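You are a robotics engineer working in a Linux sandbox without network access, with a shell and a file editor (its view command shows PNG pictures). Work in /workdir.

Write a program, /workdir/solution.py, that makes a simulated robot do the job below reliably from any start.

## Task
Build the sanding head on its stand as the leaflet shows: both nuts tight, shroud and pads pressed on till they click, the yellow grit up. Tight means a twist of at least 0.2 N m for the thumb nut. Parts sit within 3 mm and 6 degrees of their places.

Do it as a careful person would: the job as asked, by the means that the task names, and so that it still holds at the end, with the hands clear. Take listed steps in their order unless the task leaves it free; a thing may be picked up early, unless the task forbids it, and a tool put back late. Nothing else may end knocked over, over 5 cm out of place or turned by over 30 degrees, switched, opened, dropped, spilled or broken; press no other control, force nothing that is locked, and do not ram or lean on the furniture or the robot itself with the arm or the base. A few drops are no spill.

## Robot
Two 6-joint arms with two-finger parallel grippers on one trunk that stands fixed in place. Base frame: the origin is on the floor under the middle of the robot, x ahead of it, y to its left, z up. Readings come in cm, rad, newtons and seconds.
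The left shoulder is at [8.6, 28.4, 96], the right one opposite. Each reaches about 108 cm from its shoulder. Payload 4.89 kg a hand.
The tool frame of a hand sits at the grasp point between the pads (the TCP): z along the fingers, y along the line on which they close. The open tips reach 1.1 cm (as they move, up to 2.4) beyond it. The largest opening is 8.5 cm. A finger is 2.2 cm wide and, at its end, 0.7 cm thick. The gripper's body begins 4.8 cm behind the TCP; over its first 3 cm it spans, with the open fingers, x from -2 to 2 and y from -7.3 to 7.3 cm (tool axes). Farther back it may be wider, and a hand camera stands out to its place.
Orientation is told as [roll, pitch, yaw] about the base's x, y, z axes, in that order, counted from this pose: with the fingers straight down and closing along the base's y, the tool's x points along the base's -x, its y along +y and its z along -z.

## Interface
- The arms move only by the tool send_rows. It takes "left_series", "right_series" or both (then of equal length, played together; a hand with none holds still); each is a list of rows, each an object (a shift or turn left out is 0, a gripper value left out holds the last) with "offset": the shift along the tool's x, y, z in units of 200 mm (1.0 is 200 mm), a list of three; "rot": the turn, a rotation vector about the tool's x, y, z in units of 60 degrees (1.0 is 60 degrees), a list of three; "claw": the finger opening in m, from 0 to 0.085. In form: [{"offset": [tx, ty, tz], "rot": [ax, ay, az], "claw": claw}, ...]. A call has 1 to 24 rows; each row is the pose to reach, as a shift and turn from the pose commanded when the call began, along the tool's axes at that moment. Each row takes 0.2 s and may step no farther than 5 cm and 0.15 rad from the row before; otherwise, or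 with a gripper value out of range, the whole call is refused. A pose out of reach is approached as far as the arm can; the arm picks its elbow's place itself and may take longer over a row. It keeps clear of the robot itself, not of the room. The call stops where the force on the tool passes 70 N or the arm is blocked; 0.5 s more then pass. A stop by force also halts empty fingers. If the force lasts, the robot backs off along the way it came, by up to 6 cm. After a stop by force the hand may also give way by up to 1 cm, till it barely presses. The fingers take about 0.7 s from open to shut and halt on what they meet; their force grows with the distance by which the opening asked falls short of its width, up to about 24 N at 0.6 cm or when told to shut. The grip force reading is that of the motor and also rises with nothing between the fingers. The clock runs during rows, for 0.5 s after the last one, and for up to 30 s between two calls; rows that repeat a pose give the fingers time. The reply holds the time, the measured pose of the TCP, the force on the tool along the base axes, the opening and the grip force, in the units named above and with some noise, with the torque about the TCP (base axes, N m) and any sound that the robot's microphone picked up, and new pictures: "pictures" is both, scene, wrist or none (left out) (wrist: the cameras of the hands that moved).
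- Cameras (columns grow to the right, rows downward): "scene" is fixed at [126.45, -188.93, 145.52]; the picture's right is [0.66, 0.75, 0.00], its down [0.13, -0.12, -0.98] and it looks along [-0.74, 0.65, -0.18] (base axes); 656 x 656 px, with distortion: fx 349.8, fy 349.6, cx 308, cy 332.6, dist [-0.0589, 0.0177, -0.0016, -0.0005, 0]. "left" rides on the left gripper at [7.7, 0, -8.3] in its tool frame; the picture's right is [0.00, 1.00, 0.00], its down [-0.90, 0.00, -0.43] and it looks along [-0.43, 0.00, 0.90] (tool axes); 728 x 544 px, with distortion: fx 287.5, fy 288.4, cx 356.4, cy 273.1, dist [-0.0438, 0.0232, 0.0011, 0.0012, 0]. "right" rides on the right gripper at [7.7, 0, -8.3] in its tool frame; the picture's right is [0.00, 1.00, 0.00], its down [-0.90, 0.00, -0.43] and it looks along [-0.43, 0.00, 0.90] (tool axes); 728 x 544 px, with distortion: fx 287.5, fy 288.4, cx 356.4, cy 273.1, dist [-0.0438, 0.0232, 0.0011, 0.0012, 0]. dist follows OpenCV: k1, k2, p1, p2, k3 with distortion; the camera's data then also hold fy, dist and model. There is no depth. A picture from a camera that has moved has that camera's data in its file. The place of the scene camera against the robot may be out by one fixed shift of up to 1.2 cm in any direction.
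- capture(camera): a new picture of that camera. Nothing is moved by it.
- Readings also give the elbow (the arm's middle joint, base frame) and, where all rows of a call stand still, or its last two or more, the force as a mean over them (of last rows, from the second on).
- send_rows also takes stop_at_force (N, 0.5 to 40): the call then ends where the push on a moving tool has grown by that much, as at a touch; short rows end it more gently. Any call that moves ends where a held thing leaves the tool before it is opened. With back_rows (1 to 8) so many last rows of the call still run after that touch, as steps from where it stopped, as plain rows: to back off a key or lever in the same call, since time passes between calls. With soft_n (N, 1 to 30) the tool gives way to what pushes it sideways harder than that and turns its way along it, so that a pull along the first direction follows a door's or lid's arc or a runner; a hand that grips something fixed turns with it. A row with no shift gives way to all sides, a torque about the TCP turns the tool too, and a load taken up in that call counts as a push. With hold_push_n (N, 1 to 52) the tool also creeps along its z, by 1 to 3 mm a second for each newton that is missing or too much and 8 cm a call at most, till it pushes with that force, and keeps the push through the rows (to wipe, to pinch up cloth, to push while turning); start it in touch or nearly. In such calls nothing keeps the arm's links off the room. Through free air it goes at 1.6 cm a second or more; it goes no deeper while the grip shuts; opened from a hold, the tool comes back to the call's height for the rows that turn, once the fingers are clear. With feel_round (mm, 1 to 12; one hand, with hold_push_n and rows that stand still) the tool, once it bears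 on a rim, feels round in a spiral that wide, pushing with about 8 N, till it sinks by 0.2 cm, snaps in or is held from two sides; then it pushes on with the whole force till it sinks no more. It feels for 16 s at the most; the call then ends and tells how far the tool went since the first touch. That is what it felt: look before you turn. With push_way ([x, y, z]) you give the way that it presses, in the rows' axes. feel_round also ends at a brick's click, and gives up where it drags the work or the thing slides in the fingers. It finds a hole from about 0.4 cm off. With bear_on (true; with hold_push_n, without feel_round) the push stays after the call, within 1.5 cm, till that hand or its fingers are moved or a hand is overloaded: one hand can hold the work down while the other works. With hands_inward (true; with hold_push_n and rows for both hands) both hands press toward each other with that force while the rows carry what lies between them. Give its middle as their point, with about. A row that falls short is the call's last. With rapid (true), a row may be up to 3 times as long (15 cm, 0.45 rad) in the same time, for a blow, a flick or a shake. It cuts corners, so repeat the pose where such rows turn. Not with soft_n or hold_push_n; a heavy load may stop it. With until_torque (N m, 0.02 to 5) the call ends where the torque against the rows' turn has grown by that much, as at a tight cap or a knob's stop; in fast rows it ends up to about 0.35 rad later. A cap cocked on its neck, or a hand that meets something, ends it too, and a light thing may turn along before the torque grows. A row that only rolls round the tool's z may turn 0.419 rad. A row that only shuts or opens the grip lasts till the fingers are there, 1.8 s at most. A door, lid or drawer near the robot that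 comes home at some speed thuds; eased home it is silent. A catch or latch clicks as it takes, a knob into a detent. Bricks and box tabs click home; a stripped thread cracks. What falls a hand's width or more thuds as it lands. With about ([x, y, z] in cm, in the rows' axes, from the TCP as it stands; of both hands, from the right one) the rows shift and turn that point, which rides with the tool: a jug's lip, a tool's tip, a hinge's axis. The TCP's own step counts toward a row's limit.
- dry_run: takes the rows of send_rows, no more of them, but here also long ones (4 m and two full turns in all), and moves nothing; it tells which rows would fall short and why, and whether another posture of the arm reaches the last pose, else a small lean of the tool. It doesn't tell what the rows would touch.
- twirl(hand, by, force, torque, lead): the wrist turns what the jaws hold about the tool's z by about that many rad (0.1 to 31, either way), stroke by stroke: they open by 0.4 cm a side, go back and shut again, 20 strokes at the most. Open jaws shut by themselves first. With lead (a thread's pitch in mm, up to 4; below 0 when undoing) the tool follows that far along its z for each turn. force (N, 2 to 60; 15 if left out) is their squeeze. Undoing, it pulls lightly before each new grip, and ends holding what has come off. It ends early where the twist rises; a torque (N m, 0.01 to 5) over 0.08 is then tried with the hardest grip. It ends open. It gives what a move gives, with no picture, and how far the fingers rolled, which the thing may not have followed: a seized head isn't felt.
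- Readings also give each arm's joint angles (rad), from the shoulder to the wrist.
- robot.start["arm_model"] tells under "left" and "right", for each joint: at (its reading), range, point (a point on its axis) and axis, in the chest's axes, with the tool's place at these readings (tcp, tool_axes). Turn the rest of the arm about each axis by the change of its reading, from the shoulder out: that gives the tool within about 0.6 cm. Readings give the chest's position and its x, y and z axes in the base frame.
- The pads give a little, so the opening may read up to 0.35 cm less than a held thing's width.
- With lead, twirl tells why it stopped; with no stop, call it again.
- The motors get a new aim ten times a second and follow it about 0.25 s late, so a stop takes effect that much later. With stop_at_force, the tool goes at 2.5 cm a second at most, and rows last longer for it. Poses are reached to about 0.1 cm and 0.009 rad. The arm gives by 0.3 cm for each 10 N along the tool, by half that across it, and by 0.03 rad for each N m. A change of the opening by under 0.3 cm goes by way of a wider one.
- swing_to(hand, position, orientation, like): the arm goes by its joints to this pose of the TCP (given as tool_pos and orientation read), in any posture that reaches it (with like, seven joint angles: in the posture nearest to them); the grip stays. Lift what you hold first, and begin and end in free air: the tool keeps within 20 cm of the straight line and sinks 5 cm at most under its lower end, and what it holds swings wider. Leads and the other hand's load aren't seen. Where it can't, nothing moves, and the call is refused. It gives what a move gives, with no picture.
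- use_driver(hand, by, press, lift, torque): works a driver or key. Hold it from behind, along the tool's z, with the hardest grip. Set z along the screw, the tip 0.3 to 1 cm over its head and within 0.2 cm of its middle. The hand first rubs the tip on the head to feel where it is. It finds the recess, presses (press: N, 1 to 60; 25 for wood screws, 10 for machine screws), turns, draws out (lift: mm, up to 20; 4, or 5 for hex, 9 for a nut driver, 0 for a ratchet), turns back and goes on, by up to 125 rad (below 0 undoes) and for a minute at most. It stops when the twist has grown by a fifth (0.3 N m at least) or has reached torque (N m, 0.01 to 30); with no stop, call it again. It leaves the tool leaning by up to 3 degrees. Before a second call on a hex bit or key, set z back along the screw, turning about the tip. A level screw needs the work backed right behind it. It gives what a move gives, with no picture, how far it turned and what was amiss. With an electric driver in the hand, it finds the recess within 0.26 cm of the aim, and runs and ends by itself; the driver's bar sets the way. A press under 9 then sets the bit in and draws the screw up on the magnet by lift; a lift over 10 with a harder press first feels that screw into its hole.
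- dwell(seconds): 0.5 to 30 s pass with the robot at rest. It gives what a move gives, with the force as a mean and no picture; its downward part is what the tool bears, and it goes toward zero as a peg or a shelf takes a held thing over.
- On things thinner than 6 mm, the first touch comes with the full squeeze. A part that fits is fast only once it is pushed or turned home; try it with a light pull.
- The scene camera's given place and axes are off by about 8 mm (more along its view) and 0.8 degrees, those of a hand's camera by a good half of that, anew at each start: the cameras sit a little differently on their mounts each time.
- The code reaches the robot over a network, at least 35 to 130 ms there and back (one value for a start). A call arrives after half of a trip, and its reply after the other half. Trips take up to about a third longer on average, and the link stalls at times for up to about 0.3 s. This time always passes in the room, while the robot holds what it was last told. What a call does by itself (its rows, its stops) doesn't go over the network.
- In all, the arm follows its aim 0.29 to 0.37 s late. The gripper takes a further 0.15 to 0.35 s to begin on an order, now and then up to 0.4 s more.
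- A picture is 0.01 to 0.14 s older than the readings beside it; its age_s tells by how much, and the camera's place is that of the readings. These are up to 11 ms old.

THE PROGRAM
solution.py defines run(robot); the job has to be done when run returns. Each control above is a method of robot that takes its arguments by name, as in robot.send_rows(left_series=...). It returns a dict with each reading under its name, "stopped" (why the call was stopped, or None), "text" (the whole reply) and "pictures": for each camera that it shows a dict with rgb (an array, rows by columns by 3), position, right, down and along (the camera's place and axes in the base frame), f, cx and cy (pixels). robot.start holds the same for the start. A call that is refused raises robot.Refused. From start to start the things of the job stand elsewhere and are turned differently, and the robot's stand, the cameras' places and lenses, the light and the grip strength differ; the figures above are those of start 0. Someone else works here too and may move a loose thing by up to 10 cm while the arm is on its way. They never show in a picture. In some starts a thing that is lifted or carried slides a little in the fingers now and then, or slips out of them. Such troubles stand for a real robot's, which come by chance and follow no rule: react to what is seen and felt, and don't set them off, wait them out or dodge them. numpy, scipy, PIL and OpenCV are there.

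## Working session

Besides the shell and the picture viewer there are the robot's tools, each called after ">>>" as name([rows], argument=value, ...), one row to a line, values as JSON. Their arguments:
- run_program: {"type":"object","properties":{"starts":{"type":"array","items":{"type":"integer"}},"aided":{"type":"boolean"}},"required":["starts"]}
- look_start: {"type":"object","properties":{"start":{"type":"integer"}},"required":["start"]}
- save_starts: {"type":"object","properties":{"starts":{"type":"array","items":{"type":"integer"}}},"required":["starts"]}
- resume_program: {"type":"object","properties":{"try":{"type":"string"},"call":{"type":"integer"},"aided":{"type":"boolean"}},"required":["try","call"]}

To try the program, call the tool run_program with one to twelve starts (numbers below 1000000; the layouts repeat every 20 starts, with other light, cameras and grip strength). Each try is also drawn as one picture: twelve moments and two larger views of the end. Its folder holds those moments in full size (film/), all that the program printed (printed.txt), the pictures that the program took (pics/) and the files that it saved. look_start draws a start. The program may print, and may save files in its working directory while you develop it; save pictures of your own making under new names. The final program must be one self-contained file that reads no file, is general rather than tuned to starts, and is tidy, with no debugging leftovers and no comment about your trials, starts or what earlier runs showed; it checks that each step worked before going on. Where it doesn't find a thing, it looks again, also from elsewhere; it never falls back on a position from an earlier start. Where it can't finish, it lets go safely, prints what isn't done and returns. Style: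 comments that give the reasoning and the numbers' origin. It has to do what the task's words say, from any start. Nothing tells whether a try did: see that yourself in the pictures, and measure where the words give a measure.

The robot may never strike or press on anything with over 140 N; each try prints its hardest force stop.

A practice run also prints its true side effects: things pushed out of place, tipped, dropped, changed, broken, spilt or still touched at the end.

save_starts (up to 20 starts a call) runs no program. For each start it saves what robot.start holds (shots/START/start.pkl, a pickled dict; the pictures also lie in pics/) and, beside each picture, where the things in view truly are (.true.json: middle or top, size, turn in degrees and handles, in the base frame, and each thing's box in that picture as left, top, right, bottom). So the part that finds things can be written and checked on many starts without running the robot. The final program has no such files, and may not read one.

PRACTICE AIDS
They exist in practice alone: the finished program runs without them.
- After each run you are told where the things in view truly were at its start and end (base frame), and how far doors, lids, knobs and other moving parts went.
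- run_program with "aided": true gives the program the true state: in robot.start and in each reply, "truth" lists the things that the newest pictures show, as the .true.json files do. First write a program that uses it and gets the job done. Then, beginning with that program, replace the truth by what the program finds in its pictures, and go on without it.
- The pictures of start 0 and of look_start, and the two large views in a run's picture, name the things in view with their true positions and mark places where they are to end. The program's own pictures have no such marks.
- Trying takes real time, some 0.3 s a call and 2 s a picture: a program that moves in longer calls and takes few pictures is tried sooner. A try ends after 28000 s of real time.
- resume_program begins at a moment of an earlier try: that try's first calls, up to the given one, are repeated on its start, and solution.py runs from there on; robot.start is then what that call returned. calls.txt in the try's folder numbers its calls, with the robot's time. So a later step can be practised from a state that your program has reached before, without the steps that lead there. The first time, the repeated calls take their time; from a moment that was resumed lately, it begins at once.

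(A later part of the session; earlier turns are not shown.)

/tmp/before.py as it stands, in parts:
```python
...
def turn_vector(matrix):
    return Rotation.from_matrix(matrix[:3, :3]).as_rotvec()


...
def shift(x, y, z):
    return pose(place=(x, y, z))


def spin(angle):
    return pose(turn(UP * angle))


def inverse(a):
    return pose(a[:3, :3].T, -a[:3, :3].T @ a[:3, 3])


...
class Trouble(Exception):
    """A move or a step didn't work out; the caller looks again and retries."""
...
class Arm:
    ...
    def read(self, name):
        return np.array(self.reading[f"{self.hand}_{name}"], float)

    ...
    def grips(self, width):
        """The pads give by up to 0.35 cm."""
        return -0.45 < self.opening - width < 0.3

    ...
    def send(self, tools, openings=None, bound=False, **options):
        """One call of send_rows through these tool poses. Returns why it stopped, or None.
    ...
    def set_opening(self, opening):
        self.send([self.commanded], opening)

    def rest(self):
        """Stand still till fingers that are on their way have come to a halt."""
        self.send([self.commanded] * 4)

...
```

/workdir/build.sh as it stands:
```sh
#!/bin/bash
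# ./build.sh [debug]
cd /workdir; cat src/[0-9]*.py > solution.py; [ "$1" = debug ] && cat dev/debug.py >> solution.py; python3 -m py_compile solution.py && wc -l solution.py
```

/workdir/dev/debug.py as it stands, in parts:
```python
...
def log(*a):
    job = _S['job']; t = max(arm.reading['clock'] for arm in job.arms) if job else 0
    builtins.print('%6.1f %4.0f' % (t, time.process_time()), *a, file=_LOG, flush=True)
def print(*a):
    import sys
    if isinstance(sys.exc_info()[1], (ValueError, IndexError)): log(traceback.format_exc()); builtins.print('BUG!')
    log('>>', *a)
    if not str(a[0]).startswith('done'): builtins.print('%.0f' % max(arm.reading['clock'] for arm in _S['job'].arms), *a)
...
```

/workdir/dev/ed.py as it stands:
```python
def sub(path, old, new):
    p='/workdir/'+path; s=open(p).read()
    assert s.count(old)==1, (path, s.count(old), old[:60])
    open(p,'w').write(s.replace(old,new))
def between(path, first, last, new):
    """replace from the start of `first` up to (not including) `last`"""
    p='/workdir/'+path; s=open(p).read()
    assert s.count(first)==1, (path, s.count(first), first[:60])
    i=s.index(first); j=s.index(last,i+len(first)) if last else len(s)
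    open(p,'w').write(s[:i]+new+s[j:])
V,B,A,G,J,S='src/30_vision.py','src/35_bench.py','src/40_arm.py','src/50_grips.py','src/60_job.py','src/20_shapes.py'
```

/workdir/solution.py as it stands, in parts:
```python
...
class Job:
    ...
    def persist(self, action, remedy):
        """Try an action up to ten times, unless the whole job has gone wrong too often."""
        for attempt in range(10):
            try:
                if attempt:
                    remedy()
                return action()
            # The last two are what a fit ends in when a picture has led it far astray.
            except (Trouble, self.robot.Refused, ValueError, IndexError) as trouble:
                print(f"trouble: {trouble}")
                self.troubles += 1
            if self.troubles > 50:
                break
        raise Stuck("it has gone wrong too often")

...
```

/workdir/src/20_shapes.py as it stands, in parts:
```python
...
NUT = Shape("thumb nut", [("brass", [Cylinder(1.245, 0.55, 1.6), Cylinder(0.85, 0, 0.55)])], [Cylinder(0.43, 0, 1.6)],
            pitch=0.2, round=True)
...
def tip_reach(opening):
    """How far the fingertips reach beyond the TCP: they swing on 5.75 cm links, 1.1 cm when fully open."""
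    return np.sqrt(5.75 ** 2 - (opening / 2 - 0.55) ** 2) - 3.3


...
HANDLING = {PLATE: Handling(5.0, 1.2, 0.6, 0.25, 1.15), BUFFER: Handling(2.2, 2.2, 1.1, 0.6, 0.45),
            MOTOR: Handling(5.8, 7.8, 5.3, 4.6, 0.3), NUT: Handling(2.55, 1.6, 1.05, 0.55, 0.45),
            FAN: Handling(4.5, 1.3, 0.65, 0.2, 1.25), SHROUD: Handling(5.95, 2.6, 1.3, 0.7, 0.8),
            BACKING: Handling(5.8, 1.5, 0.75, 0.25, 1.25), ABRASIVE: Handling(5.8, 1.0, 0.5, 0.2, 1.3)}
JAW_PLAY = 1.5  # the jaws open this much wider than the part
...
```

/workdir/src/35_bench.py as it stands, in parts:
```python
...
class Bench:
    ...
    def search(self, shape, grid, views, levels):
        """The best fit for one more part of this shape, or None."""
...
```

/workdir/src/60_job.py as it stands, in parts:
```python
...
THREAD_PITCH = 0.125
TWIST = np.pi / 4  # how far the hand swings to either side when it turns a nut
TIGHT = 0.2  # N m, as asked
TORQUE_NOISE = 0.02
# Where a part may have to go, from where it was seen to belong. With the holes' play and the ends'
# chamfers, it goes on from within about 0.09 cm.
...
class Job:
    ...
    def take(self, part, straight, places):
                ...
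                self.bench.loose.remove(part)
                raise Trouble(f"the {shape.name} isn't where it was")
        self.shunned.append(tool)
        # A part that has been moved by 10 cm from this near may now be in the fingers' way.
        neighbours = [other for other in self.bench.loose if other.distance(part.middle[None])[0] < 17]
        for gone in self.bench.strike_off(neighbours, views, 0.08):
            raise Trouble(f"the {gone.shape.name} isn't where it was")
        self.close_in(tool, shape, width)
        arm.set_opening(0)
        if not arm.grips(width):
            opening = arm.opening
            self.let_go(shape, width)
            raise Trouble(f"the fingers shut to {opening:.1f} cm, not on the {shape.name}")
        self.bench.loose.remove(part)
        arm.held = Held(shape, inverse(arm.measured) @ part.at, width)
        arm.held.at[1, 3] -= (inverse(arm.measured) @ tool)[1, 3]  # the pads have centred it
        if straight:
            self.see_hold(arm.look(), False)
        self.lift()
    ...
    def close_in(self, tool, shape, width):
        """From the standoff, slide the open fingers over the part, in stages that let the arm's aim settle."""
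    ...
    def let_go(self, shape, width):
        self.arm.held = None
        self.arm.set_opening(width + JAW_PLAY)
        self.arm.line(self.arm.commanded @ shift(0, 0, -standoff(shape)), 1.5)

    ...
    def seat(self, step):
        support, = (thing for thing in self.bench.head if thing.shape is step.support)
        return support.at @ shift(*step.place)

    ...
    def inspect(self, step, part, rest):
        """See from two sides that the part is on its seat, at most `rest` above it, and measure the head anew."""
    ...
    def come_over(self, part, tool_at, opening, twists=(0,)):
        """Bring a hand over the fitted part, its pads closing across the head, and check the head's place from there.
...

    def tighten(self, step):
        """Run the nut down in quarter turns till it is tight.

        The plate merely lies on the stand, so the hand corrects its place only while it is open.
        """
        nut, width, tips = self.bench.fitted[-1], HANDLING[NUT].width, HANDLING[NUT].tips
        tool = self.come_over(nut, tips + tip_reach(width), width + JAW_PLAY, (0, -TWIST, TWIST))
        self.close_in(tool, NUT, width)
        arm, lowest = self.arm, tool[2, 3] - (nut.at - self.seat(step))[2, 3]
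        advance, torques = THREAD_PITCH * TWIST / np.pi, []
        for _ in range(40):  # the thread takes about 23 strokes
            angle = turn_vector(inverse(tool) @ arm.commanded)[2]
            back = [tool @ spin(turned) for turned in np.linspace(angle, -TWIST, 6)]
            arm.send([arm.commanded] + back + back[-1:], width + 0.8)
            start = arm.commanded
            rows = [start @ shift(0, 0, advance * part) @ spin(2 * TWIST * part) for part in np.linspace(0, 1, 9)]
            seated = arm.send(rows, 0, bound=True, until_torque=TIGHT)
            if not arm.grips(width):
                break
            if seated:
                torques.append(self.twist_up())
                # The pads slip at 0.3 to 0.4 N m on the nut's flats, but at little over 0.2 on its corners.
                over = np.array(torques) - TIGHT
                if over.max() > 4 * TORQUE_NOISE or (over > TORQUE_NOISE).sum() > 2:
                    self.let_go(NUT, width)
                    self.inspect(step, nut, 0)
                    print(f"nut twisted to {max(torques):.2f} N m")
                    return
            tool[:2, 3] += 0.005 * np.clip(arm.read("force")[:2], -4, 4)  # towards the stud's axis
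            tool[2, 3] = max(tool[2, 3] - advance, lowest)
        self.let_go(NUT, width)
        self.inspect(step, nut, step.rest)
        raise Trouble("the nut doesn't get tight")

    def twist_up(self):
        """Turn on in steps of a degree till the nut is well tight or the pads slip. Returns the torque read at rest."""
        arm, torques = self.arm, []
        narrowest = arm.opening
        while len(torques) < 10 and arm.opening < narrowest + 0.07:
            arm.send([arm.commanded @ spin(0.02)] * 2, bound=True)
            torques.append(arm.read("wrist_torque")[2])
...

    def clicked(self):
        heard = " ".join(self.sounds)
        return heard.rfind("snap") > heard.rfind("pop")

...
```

```bash
cd /workdir && cat > dev/twists.py <<'E'
import sys, glob, re
for f in sorted(sum([glob.glob(f'/workdir/runs/{r}_start*/log.txt') for r in sys.argv[1:]], [])):
    out = ''
    for l in open(f):
        m = re.search(r'[lr] (\d+) \[(True|True, 0.2)\] err.*T \[\s*(\S+)\s+(\S+)\s+(\S+?)\s*\] gap (\S+)(.*)', l)
        if m and m[2] != 'True' and 'STOP' in m[7]: out += ' |%d' % round(100 * float(m[5])) + ':'
        elif m and m[2] == 'True' and m[1] in '23': out += ' %d' % round(100 * float(m[5]))
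        if 'nut twisted' in l: print(f.split('/')[-2][-3:], out); out = ''
E
python3 dev/twists.py 022 023
```

```text
139  |-11: 5 9 5 8 6 |-3: 27 36
139  |-13: 9 10 6 12 8 -1 3 9 11 14 |-9: 0 30 31
140  |-13: 0 4 6 2 -1 |6: 25 36
140  |-28: -2 12 22 24 30 25 32
141  |-3: 18 21 21 20 21 26 20 16 21 19 |10: 13 24 28 27 30 27 27 23 25
141  |-21: -1 14 18 19 23 27 25 26 29 30
142  |-25: -4 11 20 23 24 28 22 30 24 31
142  |-23: 13 13 25 22 26 25 29 30 32
143  |-25: -5 12 21 24 27 28 24 33
143  |-8: 8 8 7 7 -3 |-11: 6 29 26 25 29 28 27 24 24 20
145  |-12: -1 6 12 15 4 9 6 2 5 9 |1: 20 34
145  |-9: -4 12 10 8 13 8 10 1 2 4 |-9: -6 25 35
157  |-21: 1 8 18 23 25 23 27 34
157  |-20: -2 16 21 24 22 27 31
144  |-21: 8 14 20 22 26 26 27 25 26 26 |-15: 20 27 31
144  |-24: 0 15 20 23 24 25 28 27 20 27
146  |-26: 1 12 16 16 26 32
146  |-28: -2 1 12 13 23 22 26 35
147  |-16: -8 7 11 10 6 |-21: -7 17 40
147  |-24: -2 15 25 31
148  |-11: 5 8 4 -3 0 |-21: -10 19 21 23 22 22 25 29 34
148  |-26: 1 13 19 25 25 23 30 37
149  |-26: -1 13 14 20 24 20 29
149  |-22: -1 15 19 27 20 24 29 28 28 31
150  |-14: -4 11 12 16 12 5 8 6 7 2 |-19: 5 31
150  |-33: 1 5 18 23 34
151  |-27: -4 10 15 17 24 30 28 28 25 34
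151  |-30: -1 4 18 20 26 33
```

```bash
cd /workdir && cp -r src dev/src_026 && python3 - <<'E'
exec(open('dev/ed.py').read())
between(J, '    def tighten(self, step):', '    def clicked(self):', '''    def tighten(self, step):
        """Run the nut down in quarter turns till it meets its seat, and then twist it tight.

        The plate merely lies on the stand, so the hand corrects its place only while it is open.
        """
        nut, width, tips = self.bench.fitted[-1], HANDLING[NUT].width, HANDLING[NUT].tips
        tool = self.come_over(nut, tips + tip_reach(width), width + JAW_PLAY, (0, -TWIST, TWIST))
        self.close_in(tool, NUT, width)
        arm, lowest = self.arm, tool[2, 3] - (nut.at - self.seat(step))[2, 3]
        advance, seated, passes = THREAD_PITCH * TWIST / np.pi, False, 0
        for _ in range(40):  # the thread takes about 23 strokes
            angle = turn_vector(inverse(tool) @ arm.commanded)[2]
            back = [tool @ spin(turned) for turned in np.linspace(angle, -TWIST, 6)]
            arm.send([arm.commanded] + back + back[-1:], width + 0.8)
            if seated:
                torque = self.twist_up()
                seated = torque > TIGHT / 2
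            else:
                rows = [arm.commanded @ shift(0, 0, advance * part) @ spin(2 * TWIST * part)
                        for part in np.linspace(0, 1, 9)]
                # At such a stop the hand springs back and undoes the nut a little, so it proves nothing.
                torque, seated = 0, arm.send(rows, 0, bound=True, until_torque=TIGHT)
            if not arm.grips(width):
                break
            passes += torque > TIGHT + TORQUE_NOISE
            if torque > TIGHT + 3 * TORQUE_NOISE or passes > 2:
                self.let_go(NUT, width)
                self.inspect(step, nut, 0)
                print(f"nut twisted to {torque:.2f} N m")
                return
            tool[:2, 3] += 0.005 * np.clip(arm.read("force")[:2], -4, 4)  # towards the stud's axis
            tool[2, 3] = max(tool[2, 3] - advance, lowest)
        self.let_go(NUT, width)
        self.inspect(step, nut, step.rest)
        raise Trouble("the nut doesn't get tight")

    def twist_up(self):
        """Grip the nut and turn it in small steps till it is well tight. Returns the highest torque, read at rest.

        The pads slip at 0.3 to 0.4 N m on the nut's flats, but at under 0.2 on its corners. Within
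        0.9 rad they come to a flat, and have 20 degrees left in which the torque builds up.
        """
        arm, torques, highest = self.arm, [0, 0], 0
        arm.set_opening(0)
        start = arm.commanded
        for angle in np.linspace(0.03, 0.9, 30):
            arm.send([start @ spin(angle)] * 2, bound=True)
            torques.append(arm.read("wrist_torque")[2])
            highest = max(highest, np.mean(torques[-3:]))
            if highest > 1.5 * TIGHT:
                break
        return highest

''')
sub(J, 'TORQUE_NOISE = 0.02\n', 'TORQUE_NOISE = 0.015  # in the mean of three readings\n')
sub(J, '''        arm.set_opening(0)
        start = arm.commanded
''', '''        start = arm.commanded
        arm.send([start], 0, bound=True)
''')
E
./build.sh debug; sed -i 's/out += \x27 %d\x27 % round(100 \* float(m\[5\]))$/out += \x27 %d\x27 % round(100 * float(m[5]))/' dev/twists.py; grep -n "len(tools) == 2" dev/debug.py | cut -c1-80
```

```text
2283 solution.py
40:    if _S.get('ins') or r or self.reading.get('heard') or 'until_torque' in o
```

>>> run_program(starts=[160,161,162,164,172,173,179], aided=true)

```text
start 160: the program ran to its end; ended at 938 s after 519 calls; force stops 0; side effects: none; picture: runs/027_start160/film.png
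truly, at the start (base frame, cm): adapter plate middle [48.7, 21.1, 78.1], turned 26.0 degrees; air motor middle [43.8, 38.8, 79.4], turned 74.0 degrees; rubber buffer middle [61.8, -11.6, 75.1], turned 118.0 degrees; rubber buffer middle [41.9, 7.3, 75.1], turned -92.0 degrees; dust fan middle [78.5, 11.6, 75.8], turned -11.0 degrees; thumb nut middle [60.9, 25.2, 76.0], turned -64.0 degrees; thumb nut middle [48.4, 9.5, 76.0], turned -73.0 degrees; dust shroud middle [88.6, -5.1, 76.1], turned 139.0 degrees; backing pad middle [77.1, -2.1, 75.9], turned -45.0 degrees; abrasive pad middle [71.1, -8.1, 76.5], turned -45.0 degrees; leaflet middle [80.6, 35.4, 87.3], turned -47.0 degrees; wrist stand middle [62.6, 12.4, 77.7], turned -45.0 degrees; sanding head kit board middle [62.6, 12.4, 75.0], turned -45.0 degrees
truly, at the end (base frame, cm): adapter plate middle [62.5, 12.4, 82.1], turned -47.0 degrees; air motor middle [62.6, 12.4, 86.2], turned -46.0 degrees; rubber buffer middle [67.0, 7.7, 81.5], turned 130.0 degrees; thumb nut middle [58.0, 17.1, 84.2], turned -105.0 degrees; thumb nut middle [67.0, 7.7, 84.2], turned -5.0 degrees; dust shroud middle [62.6, 12.4, 89.1], turned -116.0 degrees; backing pad middle [62.6, 12.4, 91.3], turned -46.0 degrees; abrasive pad middle [62.6, 12.4, 92.6], turned -46.0 degrees
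560 nut twisted to 0.31 N m
779 nut twisted to 0.32 N m
END undone 0 clock 938 cpu 93 calls 429 pics 90

start 161: the program ran to its end; ended at 954 s after 497 calls; force stops 0; side effects: none; picture: runs/027_start161/film.png
truly, at the start (base frame, cm): adapter plate middle [75.0, 14.9, 78.1], turned -39.0 degrees; air motor middle [46.7, 20.7, 76.9], turned 45.0 degrees; rubber buffer middle [76.6, -14.9, 76.3], turned -97.0 degrees; rubber buffer middle [85.9, 2.0, 76.3], turned 65.0 degrees; dust fan middle [62.6, -13.9, 74.6], turned 101.0 degrees; thumb nut middle [74.2, -25.5, 74.8], turned 35.0 degrees; thumb nut middle [56.3, -6.9, 74.8], turned -180.0 degrees; dust shroud middle [105.7, -5.4, 75.3], turned -5.0 degrees; backing pad middle [91.2, -16.3, 75.9], turned -45.0 degrees; abrasive pad middle [85.2, -22.3, 76.5], turned -45.0 degrees; wrist stand middle [76.7, -1.8, 77.7], turned -45.0 degrees; sanding head kit board middle [76.7, -1.8, 75.0], turned -45.0 degrees
truly, at the end (base frame, cm): adapter plate middle [76.7, -1.6, 82.1], turned -46.0 degrees; air motor middle [76.7, -1.7, 86.2], turned -47.0 degrees; rubber buffer middle [72.3, 3.1, 81.5], turned -96.0 degrees; dust fan middle [76.8, -1.8, 89.2], turned 103.0 degrees; thumb nut middle [81.2, -6.4, 84.2], turned 18.0 degrees; thumb nut middle [72.2, 3.1, 84.2], turned 158.0 degrees; dust shroud middle [76.7, -1.7, 89.1], turned 62.0 degrees; backing pad middle [76.7, -1.7, 91.3], turned -47.0 degrees; abrasive pad middle [76.7, -1.7, 92.6], turned -47.0 degrees
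truly, parts that move: sander head turns from 0 (shut) to 70 (open) degrees: -0 at the start, -0 to -0 on the way, -0 at the end; forearm link turns from 0 (shut) to 90 (open) degrees: -0 at the start, -0 to -0 on the way, -0 at the end
560 nut twisted to 0.35 N m
786 nut twisted to 0.32 N m
END undone 0 clock 954 cpu 94 calls 404 pics 93

start 162: the program ran to its end; ended at 957 s after 533 calls; force stops 0; side effects: none; picture: runs/027_start162/film.png
truly, at the start (base frame, cm): adapter plate middle [50.4, 8.4, 78.1], turned 30.0 degrees; air motor middle [39.5, 13.7, 79.9], turned 53.0 degrees; rubber buffer middle [43.4, -4.2, 75.1], turned -175.0 degrees; rubber buffer middle [50.1, 18.6, 76.3], turned 149.0 degrees; dust fan middle [59.1, -22.6, 74.6], turned 150.0 degrees; thumb nut middle [66.3, -29.8, 74.8], turned 75.0 degrees; thumb nut middle [79.6, -9.9, 76.0], turned 120.0 degrees; dust shroud middle [85.1, -17.8, 76.5], turned 156.0 degrees; backing pad middle [75.1, 1.7, 75.9], turned -49.0 degrees; abrasive pad middle [74.6, -25.8, 76.5], turned -45.0 degrees; leaflet middle [79.8, 20.2, 87.3], turned -42.0 degrees; wrist stand middle [66.1, -5.3, 77.7], turned -45.0 degrees; sanding head kit board middle [66.1, -5.3, 75.0], turned -45.0 degrees
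truly, at the end (base frame, cm): adapter plate middle [66.1, -5.2, 82.1], turned -46.0 degrees; air motor middle [66.1, -5.3, 86.2], turned -47.0 degrees; rubber buffer middle [70.6, -9.9, 81.5], turned -161.0 degrees; rubber buffer middle [61.7, -0.5, 81.5], turned 128.0 degrees; dust fan middle [66.1, -5.2, 89.2], turned 162.0 degrees; thumb nut middle [61.6, -0.5, 84.2], turned 68.0 degrees; thumb nut middle [70.6, -10.0, 84.2], turned 120.0 degrees; dust shroud middle [66.1, -5.3, 89.1], turned 169.0 degrees; backing pad middle [66.1, -5.3, 91.3], turned -47.0 degrees; abrasive pad middle [66.1, -5.3, 92.6], turned -47.0 degrees
truly, parts that move: sander head turns from 0 (shut) to 70 (open) degrees: -0 at the start, -0 to -0 on the way, -0 at the end; forearm link turns from 0 (shut) to 90 (open) degrees: -0 at the start, -0 to -0 on the way, -0 at the end
278 trouble: the left hand didn't arrive: stopped in row 8 (left hand): the held thing left the tool; the commanded pose is now the measured one
562 nut twisted to 0.31 N m
791 nut twisted to 0.32 N m
END undone 0 clock 956 cpu 97 calls 437 pics 96

start 164: the program ran to its end; ended at 997 s after 559 calls; force stops 0; side effects: none; picture: runs/027_start164/film.png
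truly, at the start (base frame, cm): adapter plate middle [50.2, -1.7, 78.0], turned -63.0 degrees; air motor middle [49.3, 18.6, 80.6], turned 45.0 degrees; rubber buffer middle [68.1, 10.3, 76.3], turned -47.0 degrees; rubber buffer middle [66.5, 19.3, 76.3], turned 75.0 degrees; dust fan middle [75.3, 8.8, 75.8], turned 73.0 degrees; thumb nut middle [60.0, -14.1, 74.8], turned -77.0 degrees; dust shroud middle [94.6, -8.7, 76.1], turned 157.0 degrees; backing pad middle [90.0, -18.6, 75.6], turned -65.0 degrees; abrasive pad middle [74.6, -18.7, 76.5], turned -45.0 degrees; leaflet middle [86.9, 24.6, 87.3], turned -44.0 degrees; wrist stand middle [66.1, 1.8, 77.7], turned -45.0 degrees; sanding head kit board middle [66.1, 1.8, 75.0], turned -45.0 degrees
truly, at the end (base frame, cm): adapter plate middle [66.1, 1.9, 82.1], turned -46.0 degrees; air motor middle [66.1, 1.8, 86.2], turned -47.0 degrees; rubber buffer middle [70.6, -2.8, 81.5], turned -55.0 degrees; rubber buffer middle [61.6, 6.5, 81.5], turned 68.0 degrees; dust fan middle [66.1, 1.8, 89.2], turned 73.0 degrees; thumb nut middle [61.6, 6.6, 84.2], turned 179.0 degrees; thumb nut middle [70.5, -2.9, 84.2], turned -97.0 degrees; dust shroud middle [66.1, 1.8, 89.1], turned 176.0 degrees; backing pad middle [66.1, 1.8, 91.3], turned -47.0 degrees; abrasive pad middle [66.1, 1.8, 92.6], turned -47.0 degrees
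truly, parts that move: sander head turns from 0 (shut) to 70 (open) degrees: -0 at the start, -0 to -0 on the way, -0 at the end; forearm link turns from 0 (shut) to 90 (open) degrees: -0 at the start, -0 to -0 on the way, -0 at the end
132 trouble: the right hand didn't arrive: stopped in row 7 (right hand): the held thing left the tool; the commanded pose is now the measured one
338 trouble: the air motor isn't on its seat
365 trouble: the right hand didn't arrive: stopped in row 9 (right hand): the held thing left the tool; the commanded pose is now the measured one
608 nut twisted to 0.27 N m
837 nut twisted to 0.26 N m
END undone 0 clock 997 cpu 106 calls 451 pics 108

start 172: the program ran to its end; ended at 1096 s after 649 calls; force stops 0; side effects: none; picture: runs/027_start172/film.png
truly, at the start (base frame, cm): adapter plate middle [48.4, 19.4, 78.1], turned 45.0 degrees; air motor middle [33.9, 24.3, 80.6], turned 60.0 degrees; rubber buffer middle [75.1, 4.2, 76.3], turned -5.0 degrees; rubber buffer middle [63.6, -16.1, 75.1], turned 135.0 degrees; dust fan middle [68.9, 12.4, 75.8], turned 65.0 degrees; thumb nut middle [47.4, 2.9, 76.0], turned 51.0 degrees; thumb nut middle [63.9, 18.8, 76.0], turned -151.0 degrees; dust shroud middle [86.0, -3.1, 76.5], turned -102.0 degrees; backing pad middle [54.5, -2.2, 75.9], turned 137.0 degrees; abrasive pad middle [67.5, -11.7, 76.5], turned -45.0 degrees; leaflet middle [85.1, 24.9, 87.3], turned -49.0 degrees; wrist stand middle [59.0, 8.8, 77.7], turned -45.0 degrees; sanding head kit board middle [59.0, 8.8, 75.0], turned -45.0 degrees
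truly, at the end (base frame, cm): adapter plate middle [59.0, 8.8, 82.1], turned -46.0 degrees; air motor middle [59.0, 8.9, 86.2], turned -46.0 degrees; rubber buffer middle [63.4, 4.2, 81.5], turned -5.0 degrees; dust fan middle [59.0, 8.9, 89.2], turned 57.0 degrees; thumb nut middle [54.5, 13.5, 84.2], turned 52.0 degrees; thumb nut middle [63.5, 4.1, 84.2], turned -88.0 degrees; dust shroud middle [59.0, 8.9, 89.1], turned -76.0 degrees; backing pad middle [59.0, 8.9, 91.3], turned 133.0 degrees; abrasive pad middle [59.0, 8.9, 92.6], turned -47.0 degrees
truly, parts that move: sander head turns from 0 (shut) to 70 (open) degrees: -0 at the start, -0 to -0 on the way, -0 at the end; forearm link turns from 0 (shut) to 90 (open) degrees: -0 at the start, -0 to -0 on the way, -0 at the end
195 trouble: the left hand didn't arrive: stopped in row 7 (left hand): the held thing left the tool; the commanded pose is now the measured one
662 nut twisted to 0.27 N m
932 nut twisted to 0.25 N m
END undone 0 clock 1096 cpu 94 calls 551 pics 98

start 173: the program ran to its end; ended at 1140 s after 626 calls; force stops 0; side effects: none; picture: runs/027_start173/film.png
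truly, at the start (base frame, cm): adapter plate middle [59.0, 15.9, 78.1], turned 45.0 degrees; air motor middle [50.7, 31.8, 79.9], turned 146.0 degrees; rubber buffer middle [86.9, 1.3, 76.3], turned -177.0 degrees; rubber buffer middle [91.9, -3.5, 76.3], turned -10.0 degrees; dust fan middle [72.5, -19.9, 74.6], turned -135.0 degrees; thumb nut middle [58.8, -9.3, 74.8], turned 96.0 degrees; thumb nut middle [89.4, -18.1, 74.8], turned 43.0 degrees; dust shroud middle [100.5, -1.5, 75.3], turned -179.0 degrees; backing pad middle [84.1, -9.2, 75.9], turned -45.0 degrees; abrasive pad middle [78.1, -15.2, 76.5], turned -45.0 degrees; wrist stand middle [69.7, 5.3, 77.7], turned -45.0 degrees; leaflet middle [83.7, 33.4, 87.3], turned -45.0 degrees; sanding head kit board middle [69.7, 5.3, 75.0], turned -45.0 degrees
truly, at the end (base frame, cm): adapter plate middle [69.6, 5.3, 82.1], turned -46.0 degrees; air motor middle [69.7, 5.2, 86.2], turned 133.0 degrees; rubber buffer middle [74.2, 0.7, 81.5], turned -176.0 degrees; dust fan middle [69.6, 5.3, 89.2], turned -121.0 degrees; thumb nut middle [65.1, 10.0, 84.2], turned 102.0 degrees; thumb nut middle [74.1, 0.6, 84.2], turned 149.0 degrees; dust shroud middle [69.7, 5.2, 89.1], turned -176.0 degrees; backing pad middle [69.7, 5.2, 91.3], turned -47.0 degrees; abrasive pad middle [69.7, 5.2, 92.6], turned -47.0 degrees
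truly, parts that move: sander head turns from 0 (shut) to 70 (open) degrees: -0 at the start, -0 to -0 on the way, -0 at the end; forearm link turns from 0 (shut) to 90 (open) degrees: -0 at the start, -0 to -0 on the way, -0 at the end
690 nut twisted to 0.26 N m
967 nut twisted to 0.27 N m
END undone 0 clock 1140 cpu 99 calls 530 pics 96

start 179: the program ran to its end; ended at 921 s after 495 calls; force stops 0; side effects: none; picture: runs/027_start179/film.png
truly, at the start (base frame, cm): adapter plate middle [37.0, 25.6, 78.1], turned 81.0 degrees; air motor middle [55.8, 32.0, 80.6], turned -128.0 degrees; rubber buffer middle [46.0, -17.9, 76.3], turned 54.0 degrees; rubber buffer middle [32.0, -4.8, 75.1], turned -114.0 degrees; dust fan middle [31.2, -19.1, 74.6], turned 150.0 degrees; thumb nut middle [58.6, 13.2, 76.0], turned 122.0 degrees; thumb nut middle [32.0, -12.2, 74.8], turned -6.0 degrees; dust shroud middle [42.5, -26.1, 76.1], turned -2.0 degrees; backing pad middle [55.2, -23.5, 75.9], turned -16.0 degrees; abrasive pad middle [39.5, -16.0, 76.5], turned -90.0 degrees; wrist stand middle [48.0, 4.5, 77.7], turned -90.0 degrees; door rail middle [66.5, -37.8, 74.9], turned 0.0 degrees; sanding head kit board middle [48.0, 4.5, 75.0], turned -90.0 degrees; leaflet middle [77.4, 7.5, 87.3], turned -91.0 degrees; plain stile middle [70.5, -45.4, 74.9], turned 0.0 degrees; door rail middle [66.5, -30.2, 74.9], turned 0.0 degrees
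truly, at the end (base frame, cm): adapter plate middle [48.0, 4.4, 82.1], turned 89.0 degrees; air motor middle [47.9, 4.4, 86.2], turned 88.0 degrees; rubber buffer middle [47.7, -2.1, 81.5], turned 56.0 degrees; dust fan middle [47.8, 4.4, 89.2], turned 178.0 degrees; thumb nut middle [48.1, 10.9, 84.2], turned 94.0 degrees; thumb nut middle [47.8, -2.1, 84.2], turned -4.0 degrees; dust shroud middle [47.9, 4.4, 89.1], turned 44.0 degrees; backing pad middle [47.9, 4.4, 91.3], turned 88.0 degrees; abrasive pad middle [47.9, 4.4, 92.6], turned -92.0 degrees
178 trouble: the rubber buffer isn't where it was
524 nut twisted to 0.31 N m
746 nut twisted to 0.30 N m
END undone 0 clock 921 cpu 88 calls 400 pics 95
```

```bash
cd /workdir && python3 dev/twists.py 027 && grep -n -B28 -A12 "motor isn't on" runs/027_start164/log.txt | cut -c1-190
```

```text
160  |-22: 18 26 24 25 27 31 26 26 25 21 20 22 22 18 14 13 13 7 6 6 -2 9 19 23 30 39
160  |-12: 11 7 12 11 8 8 8 6 5 1 5 10 11 14 19 19 24 19 27 33 35
161  |-29: 15 21 20 15 16 17 1 4 19 23 27 34 44
161  |-27: 19 19 20 16 12 14 13 1 10 22 30 28 28 33 35
162  |-26: 22 20 16 12 15 13 8 3 -4 -1 12 20 26 24 30 31 33
162  |-13: 12 12 15 16 19 16 24 26 19 18 19 15 14 14 9 10 4 3 0 7 17 23 29 31 36
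164  |-23: 14 10 15 13 15 7 12 7 5 2 4 13 20 23 26 30 24 24 22 25 21 19 17 14 17 10 13 9 11 7
164  |-22: 19 18 22 18 20 22 18 15 11 10 12 8 5 7 6 2 -2 5 13 18 19 30 27 21 22 20 18 20 27 21
172  |-15: 5 -1 4 -6 1 7 14 21 24 27 19 22 19 16 15 14 17 12 14 8 16 6 5 3 5 -1 -2 4 6 17 9 4 5 1 4 -6 0 9 16 26 25 31 25 18 17 21 19 19 15 14 11 11 8 9 6 -2 -5 -8 5 9
172  |-29: 11 10 5 4 4 2 3 -4 4 16 19 20 23 17 18 20 20 15 14 13 14 13 9 13 9 4 5 3 -3 -7 10 12 8 5 8 3 2 -7 -3 8 11 26 22 27 21 22 21 19 21 15 18 17 6 12 11 8 4 4 2 -4
173  |-26: 18 16 22 19 12 9 11 5 7 2 3 3 -4 1 5 13 21 26 23 23 21 24 21 18 18 12 10 10 11 13 20 23 21 15 20 14 13 7 6 8 6 2 0 2 -1 1 14 19 21 30 25 24 22 19 17 17 17 14 15 8
173  |-20: 18 24 22 19 21 17 21 17 21 13 12 13 11 13 6 3 6 5 -2 -4 12 15 22 27 23 23 23 23 16 20 7 16 21 27 31 24 18 22 18 16 19 15 17 11 -3 8 6 6 6 3 -4 -3 4 13 16 26 25 25 19 21
179  |-12: 12 17 14 19 21 28 25 29 32 32
179  |-12: 11 16 15 18 12 19 13 17 10 9 6 0 -5 1 14 15 24 32 35
119- 285.7   71      r 1 [np.True_] err [ 0.07 -0.02  0.  ] z 86.80 F [0.5 0.4 0.3] T [-0.01 -0.02 -0.03] gap 2.15  
120- 291.2   71      r 24 [True, 2.5] err [-0.03 -0.01 -0.01] z 83.96 F [ 0.1  0.3 -0.7] T [0.   0.03 0.02] gap 2.15  
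121- 292.9   71      r 5 [True, 2.5] err [0.02 0.01 0.05] z 83.43 F [ 0.8 -0.7  1.5] T [-0.01  0.   -0.03] gap 2.15  
122- 292.9   71   inserted rubber buffer right intool [ 0.06  0.   -0.  ] instand [-0.04 -0.04  0.  ]
123- 297.9   71   head True [42, 43] stand [-0.06  0.02  0.01] | plate [-0.09  0.03 -0.04]
124- 297.9   71   inspected rubber buffer [-0.01 -0.05  0.  ] ERR [-0.06  0.01  0.01] tilt 0.0/0 yaw -14.8/71.0
125- 297.9   71 >> done: fit the rubber buffer
126- 297.9   71 take
127- 297.9   72   grip air motor straight ('right', 'w 5.8 lean 1 yaw -135')
128- 300.8   72   confirm air motor True 0.78 [44] ERR [-0.07  0.08 -0.  ] tilt 0.5/0 yaw 45.1/45.0
129- 300.8   72   grip air motor straight ('right', 'w 5.8 lean 1 yaw -135')
130- 302.9   73   confirm air motor True 0.74 [44, 45] ERR [-0.08  0.07  0.01] tilt 0.0/0 yaw 45.0/45.0
131- 302.9   73   grip air motor straight ('right', 'w 5.8 lean 0 yaw -135')
132- 312.8   73   hold 46 air motor False q 0.56 mid [0.2  0.05 1.17] axis [ 1.77 -0.2 ] free [-0.01  0.01  0.03] [ 1.57 -0.28] ERR [-0.09 -0.03 -0.01] tilt 1.8/0 yaw 44.8/45.0
133- 312.8   73 lift
134- 315.1   73 line_up
135- 319.7   74   hold 47 air motor True q 0.54 mid [0.2  0.08 1.17] axis [1.6  0.02] free [-0.02  0.01  0.05] [ 1.36 -0.09] ERR [-0.15  0.12 -0.03] tilt 0.4/2 yaw -44.2/-44.0
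136- 319.7   74   head True [47] stand [-0.1   0.01  0.01] | plate [-0.12  0.05 -0.04]
137- 321.2   74   hold 48 air motor True q 0.53 mid [0.2  0.08 1.17] axis [1.58 0.06] free [-0.01  0.01  0.04] [ 1.39 -0.13] ERR [-0.11  0.13  0.  ] tilt 0.5/2 yaw -44.2/-44.0
138- 321.2   74   head True [48] stand [-0.06  0.01  0.01] | plate [-0.1   0.04 -0.04]
139- 321.2   74 insert
140- 322.5   74      r 1 [np.False_] err [-0.05  0.04 -0.05] z 92.69 F [ 0.5 -0.1 -4.8] T [ 0.03 -0.02 -0.01] gap 5.79  
141- 324.6   74      r 7 [False, 4] err [ 0.05 -0.09 -0.01] z 90.56 F [-0.3 -0.7 -4.9] T [-0.02 -0.01  0.02] gap 5.79  
142- 326.1   74      r 4 [False, 4] err [ 0.02 -0.02 -0.  ] z 89.92 F [-0.1  0.3 -3.5] T [-0.03 -0.03  0.03] gap 5.79  
143- 329.2   74      r 12 [True, 4] err [-0.01 -0.04  0.01] z 89.13 F [-0.2  1.1 -4.9] T [ 0.02 -0.02 -0.04] gap 5.79  
144- 332.7   74      r 15 [True, 4] err [ 0.05 -0.09  0.35] z 87.67 F [ 0.1 -0.7 -2.9] T [-0.01  0.02  0.03] gap 5.79 STOP 15 (right hand): force 
145- 332.7   74   inserted air motor right intool [-0.09 -0.02 -0.3 ] instand [ 0.1  -0.02  0.3 ]
146- 337.6   75   head True [49, 50] stand [-0.09  0.    0.01] | plate [-0.12  0.03 -0.04]
147: 337.6   75 >> trouble: the air motor isn't on its seat
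148- 337.6   75 recover
149- 337.6   75 find_head
150- 345.3   76   head True [51, 52] stand [-0.11  0.03  0.01] | plate [-0.19  0.03 -0.04]
151- 345.3   76   review 3
152- 345.3   76   head True [51, 52] stand [-0.11  0.03  0.01] | plate [-0.2   0.03 -0.04]
153- 347.8   76   head True [53, 54] stand [-0.1   0.07  0.01] | plate [-0.15  0.08 -0.04]
154- 347.8   77   inspected air motor [ 0.07 -0.12  0.  ] ERR [-0.07  0.16 -0.29] tilt 0.0/3 yaw -45.3/-44.0
155- 347.8   77 >> done: fit the air motor
156- 347.8   77 take
157- 347.8   77   grip thumb nut straight ('right', 'w 2.5 lean 1 yaw -120')
158- 350.8   77   confirm thumb nut True 0.65 [55] ERR [-0.04  0.09 -0.04] tilt 0.6/0 yaw -63.1/-77.0
159- 350.8   77   grip thumb nut straight ('right', 'w 2.5 lean 1 yaw -120')
```

```bash
cd /workdir && python3 - <<'E'
exec(open('dev/ed.py').read())
sub(J, '''            # The last two are what a fit ends in when a picture has led it far astray.
            except (Trouble, self.robot.Refused, ValueError, IndexError) as trouble:''', '''            # The last three are what a fit ends in when a picture has led it far astray.
            except (Trouble, self.robot.Refused, ValueError, IndexError, cv2.error) as trouble:''')
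sub(J, "# the thread takes about 23 strokes", "# 0.7 cm of thread take 23 quarter turns")
sub(J, "The pads slip at 0.3 to 0.4 N m on the nut's flats, but at under 0.2 on its corners. Within\n        0.9 rad they come", "The pads slip at 0.25 to 0.45 N m on the nut's flats, but at under 0.2 on its corners. Within\n        0.9 rad they come")
E
./build.sh; awk 'length>120' solution.py | wc -l; grep -n -i -E "trial|debug|truth|open\(|pickle" solution.py; md5sum solution.py; cp solution.py dev/final_a.py; sed -n '/def tighten/,/def clicked/p' solution.py
```

```text
2218 solution.py
0
f453b614dda343391ed3b29047b0584c  solution.py
    def tighten(self, step):
        """Run the nut down in quarter turns till it meets its seat, and then twist it tight.

        The plate merely lies on the stand, so the hand corrects its place only while it is open.
        """
        nut, width, tips = self.bench.fitted[-1], HANDLING[NUT].width, HANDLING[NUT].tips
        tool = self.come_over(nut, tips + tip_reach(width), width + JAW_PLAY, (0, -TWIST, TWIST))
        self.close_in(tool, NUT, width)
        arm, lowest = self.arm, tool[2, 3] - (nut.at - self.seat(step))[2, 3]
        advance, seated, passes = THREAD_PITCH * TWIST / np.pi, False, 0
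        for _ in range(40):  # 0.7 cm of thread take 23 quarter turns
            angle = turn_vector(inverse(tool) @ arm.commanded)[2]
            back = [tool @ spin(turned) for turned in np.linspace(angle, -TWIST, 6)]
            arm.send([arm.commanded] + back + back[-1:], width + 0.8)
            if seated:
                torque = self.twist_up()
                seated = torque > TIGHT / 2
            else:
                rows = [arm.commanded @ shift(0, 0, advance * part) @ spin(2 * TWIST * part)
                        for part in np.linspace(0, 1, 9)]
                # At such a stop the hand springs back and undoes the nut a little, so it proves nothing.
                torque, seated = 0, arm.send(rows, 0, bound=True, until_torque=TIGHT)
            if not arm.grips(width):
                break
            passes += torque > TIGHT + TORQUE_NOISE
            if torque > TIGHT + 3 * TORQUE_NOISE or passes > 2:
                self.let_go(NUT, width)
                self.inspect(step, nut, 0)
                print(f"nut twisted to {torque:.2f} N m")
                return
            tool[:2, 3] += 0.005 * np.clip(arm.read("force")[:2], -4, 4)  # towards the stud's axis
            tool[2, 3] = max(tool[2, 3] - advance, lowest)
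        self.let_go(NUT, width)
        self.inspect(step, nut, step.rest)
        raise Trouble("the nut doesn't get tight")

    def twist_up(self):
        """Grip the nut and turn it in small steps till it is well tight. Returns the highest torque, read at rest.

        The pads slip at 0.25 to 0.45 N m on the nut's flats, but at under 0.2 on its corners. Within
        0.9 rad they come to a flat, and have 20 degrees left in which the torque builds up.
        """
        arm, torques, highest = self.arm, [0, 0], 0
        start = arm.commanded
        arm.send([start], 0, bound=True)
        for angle in np.linspace(0.03, 0.9, 30):
            arm.send([start @ spin(angle)] * 2, bound=True)
            torques.append(arm.read("wrist_torque")[2])
            highest = max(highest, np.mean(torques[-3:]))
            if highest > 1.5 * TIGHT:
                break
        return highest

    def clicked(self):
```

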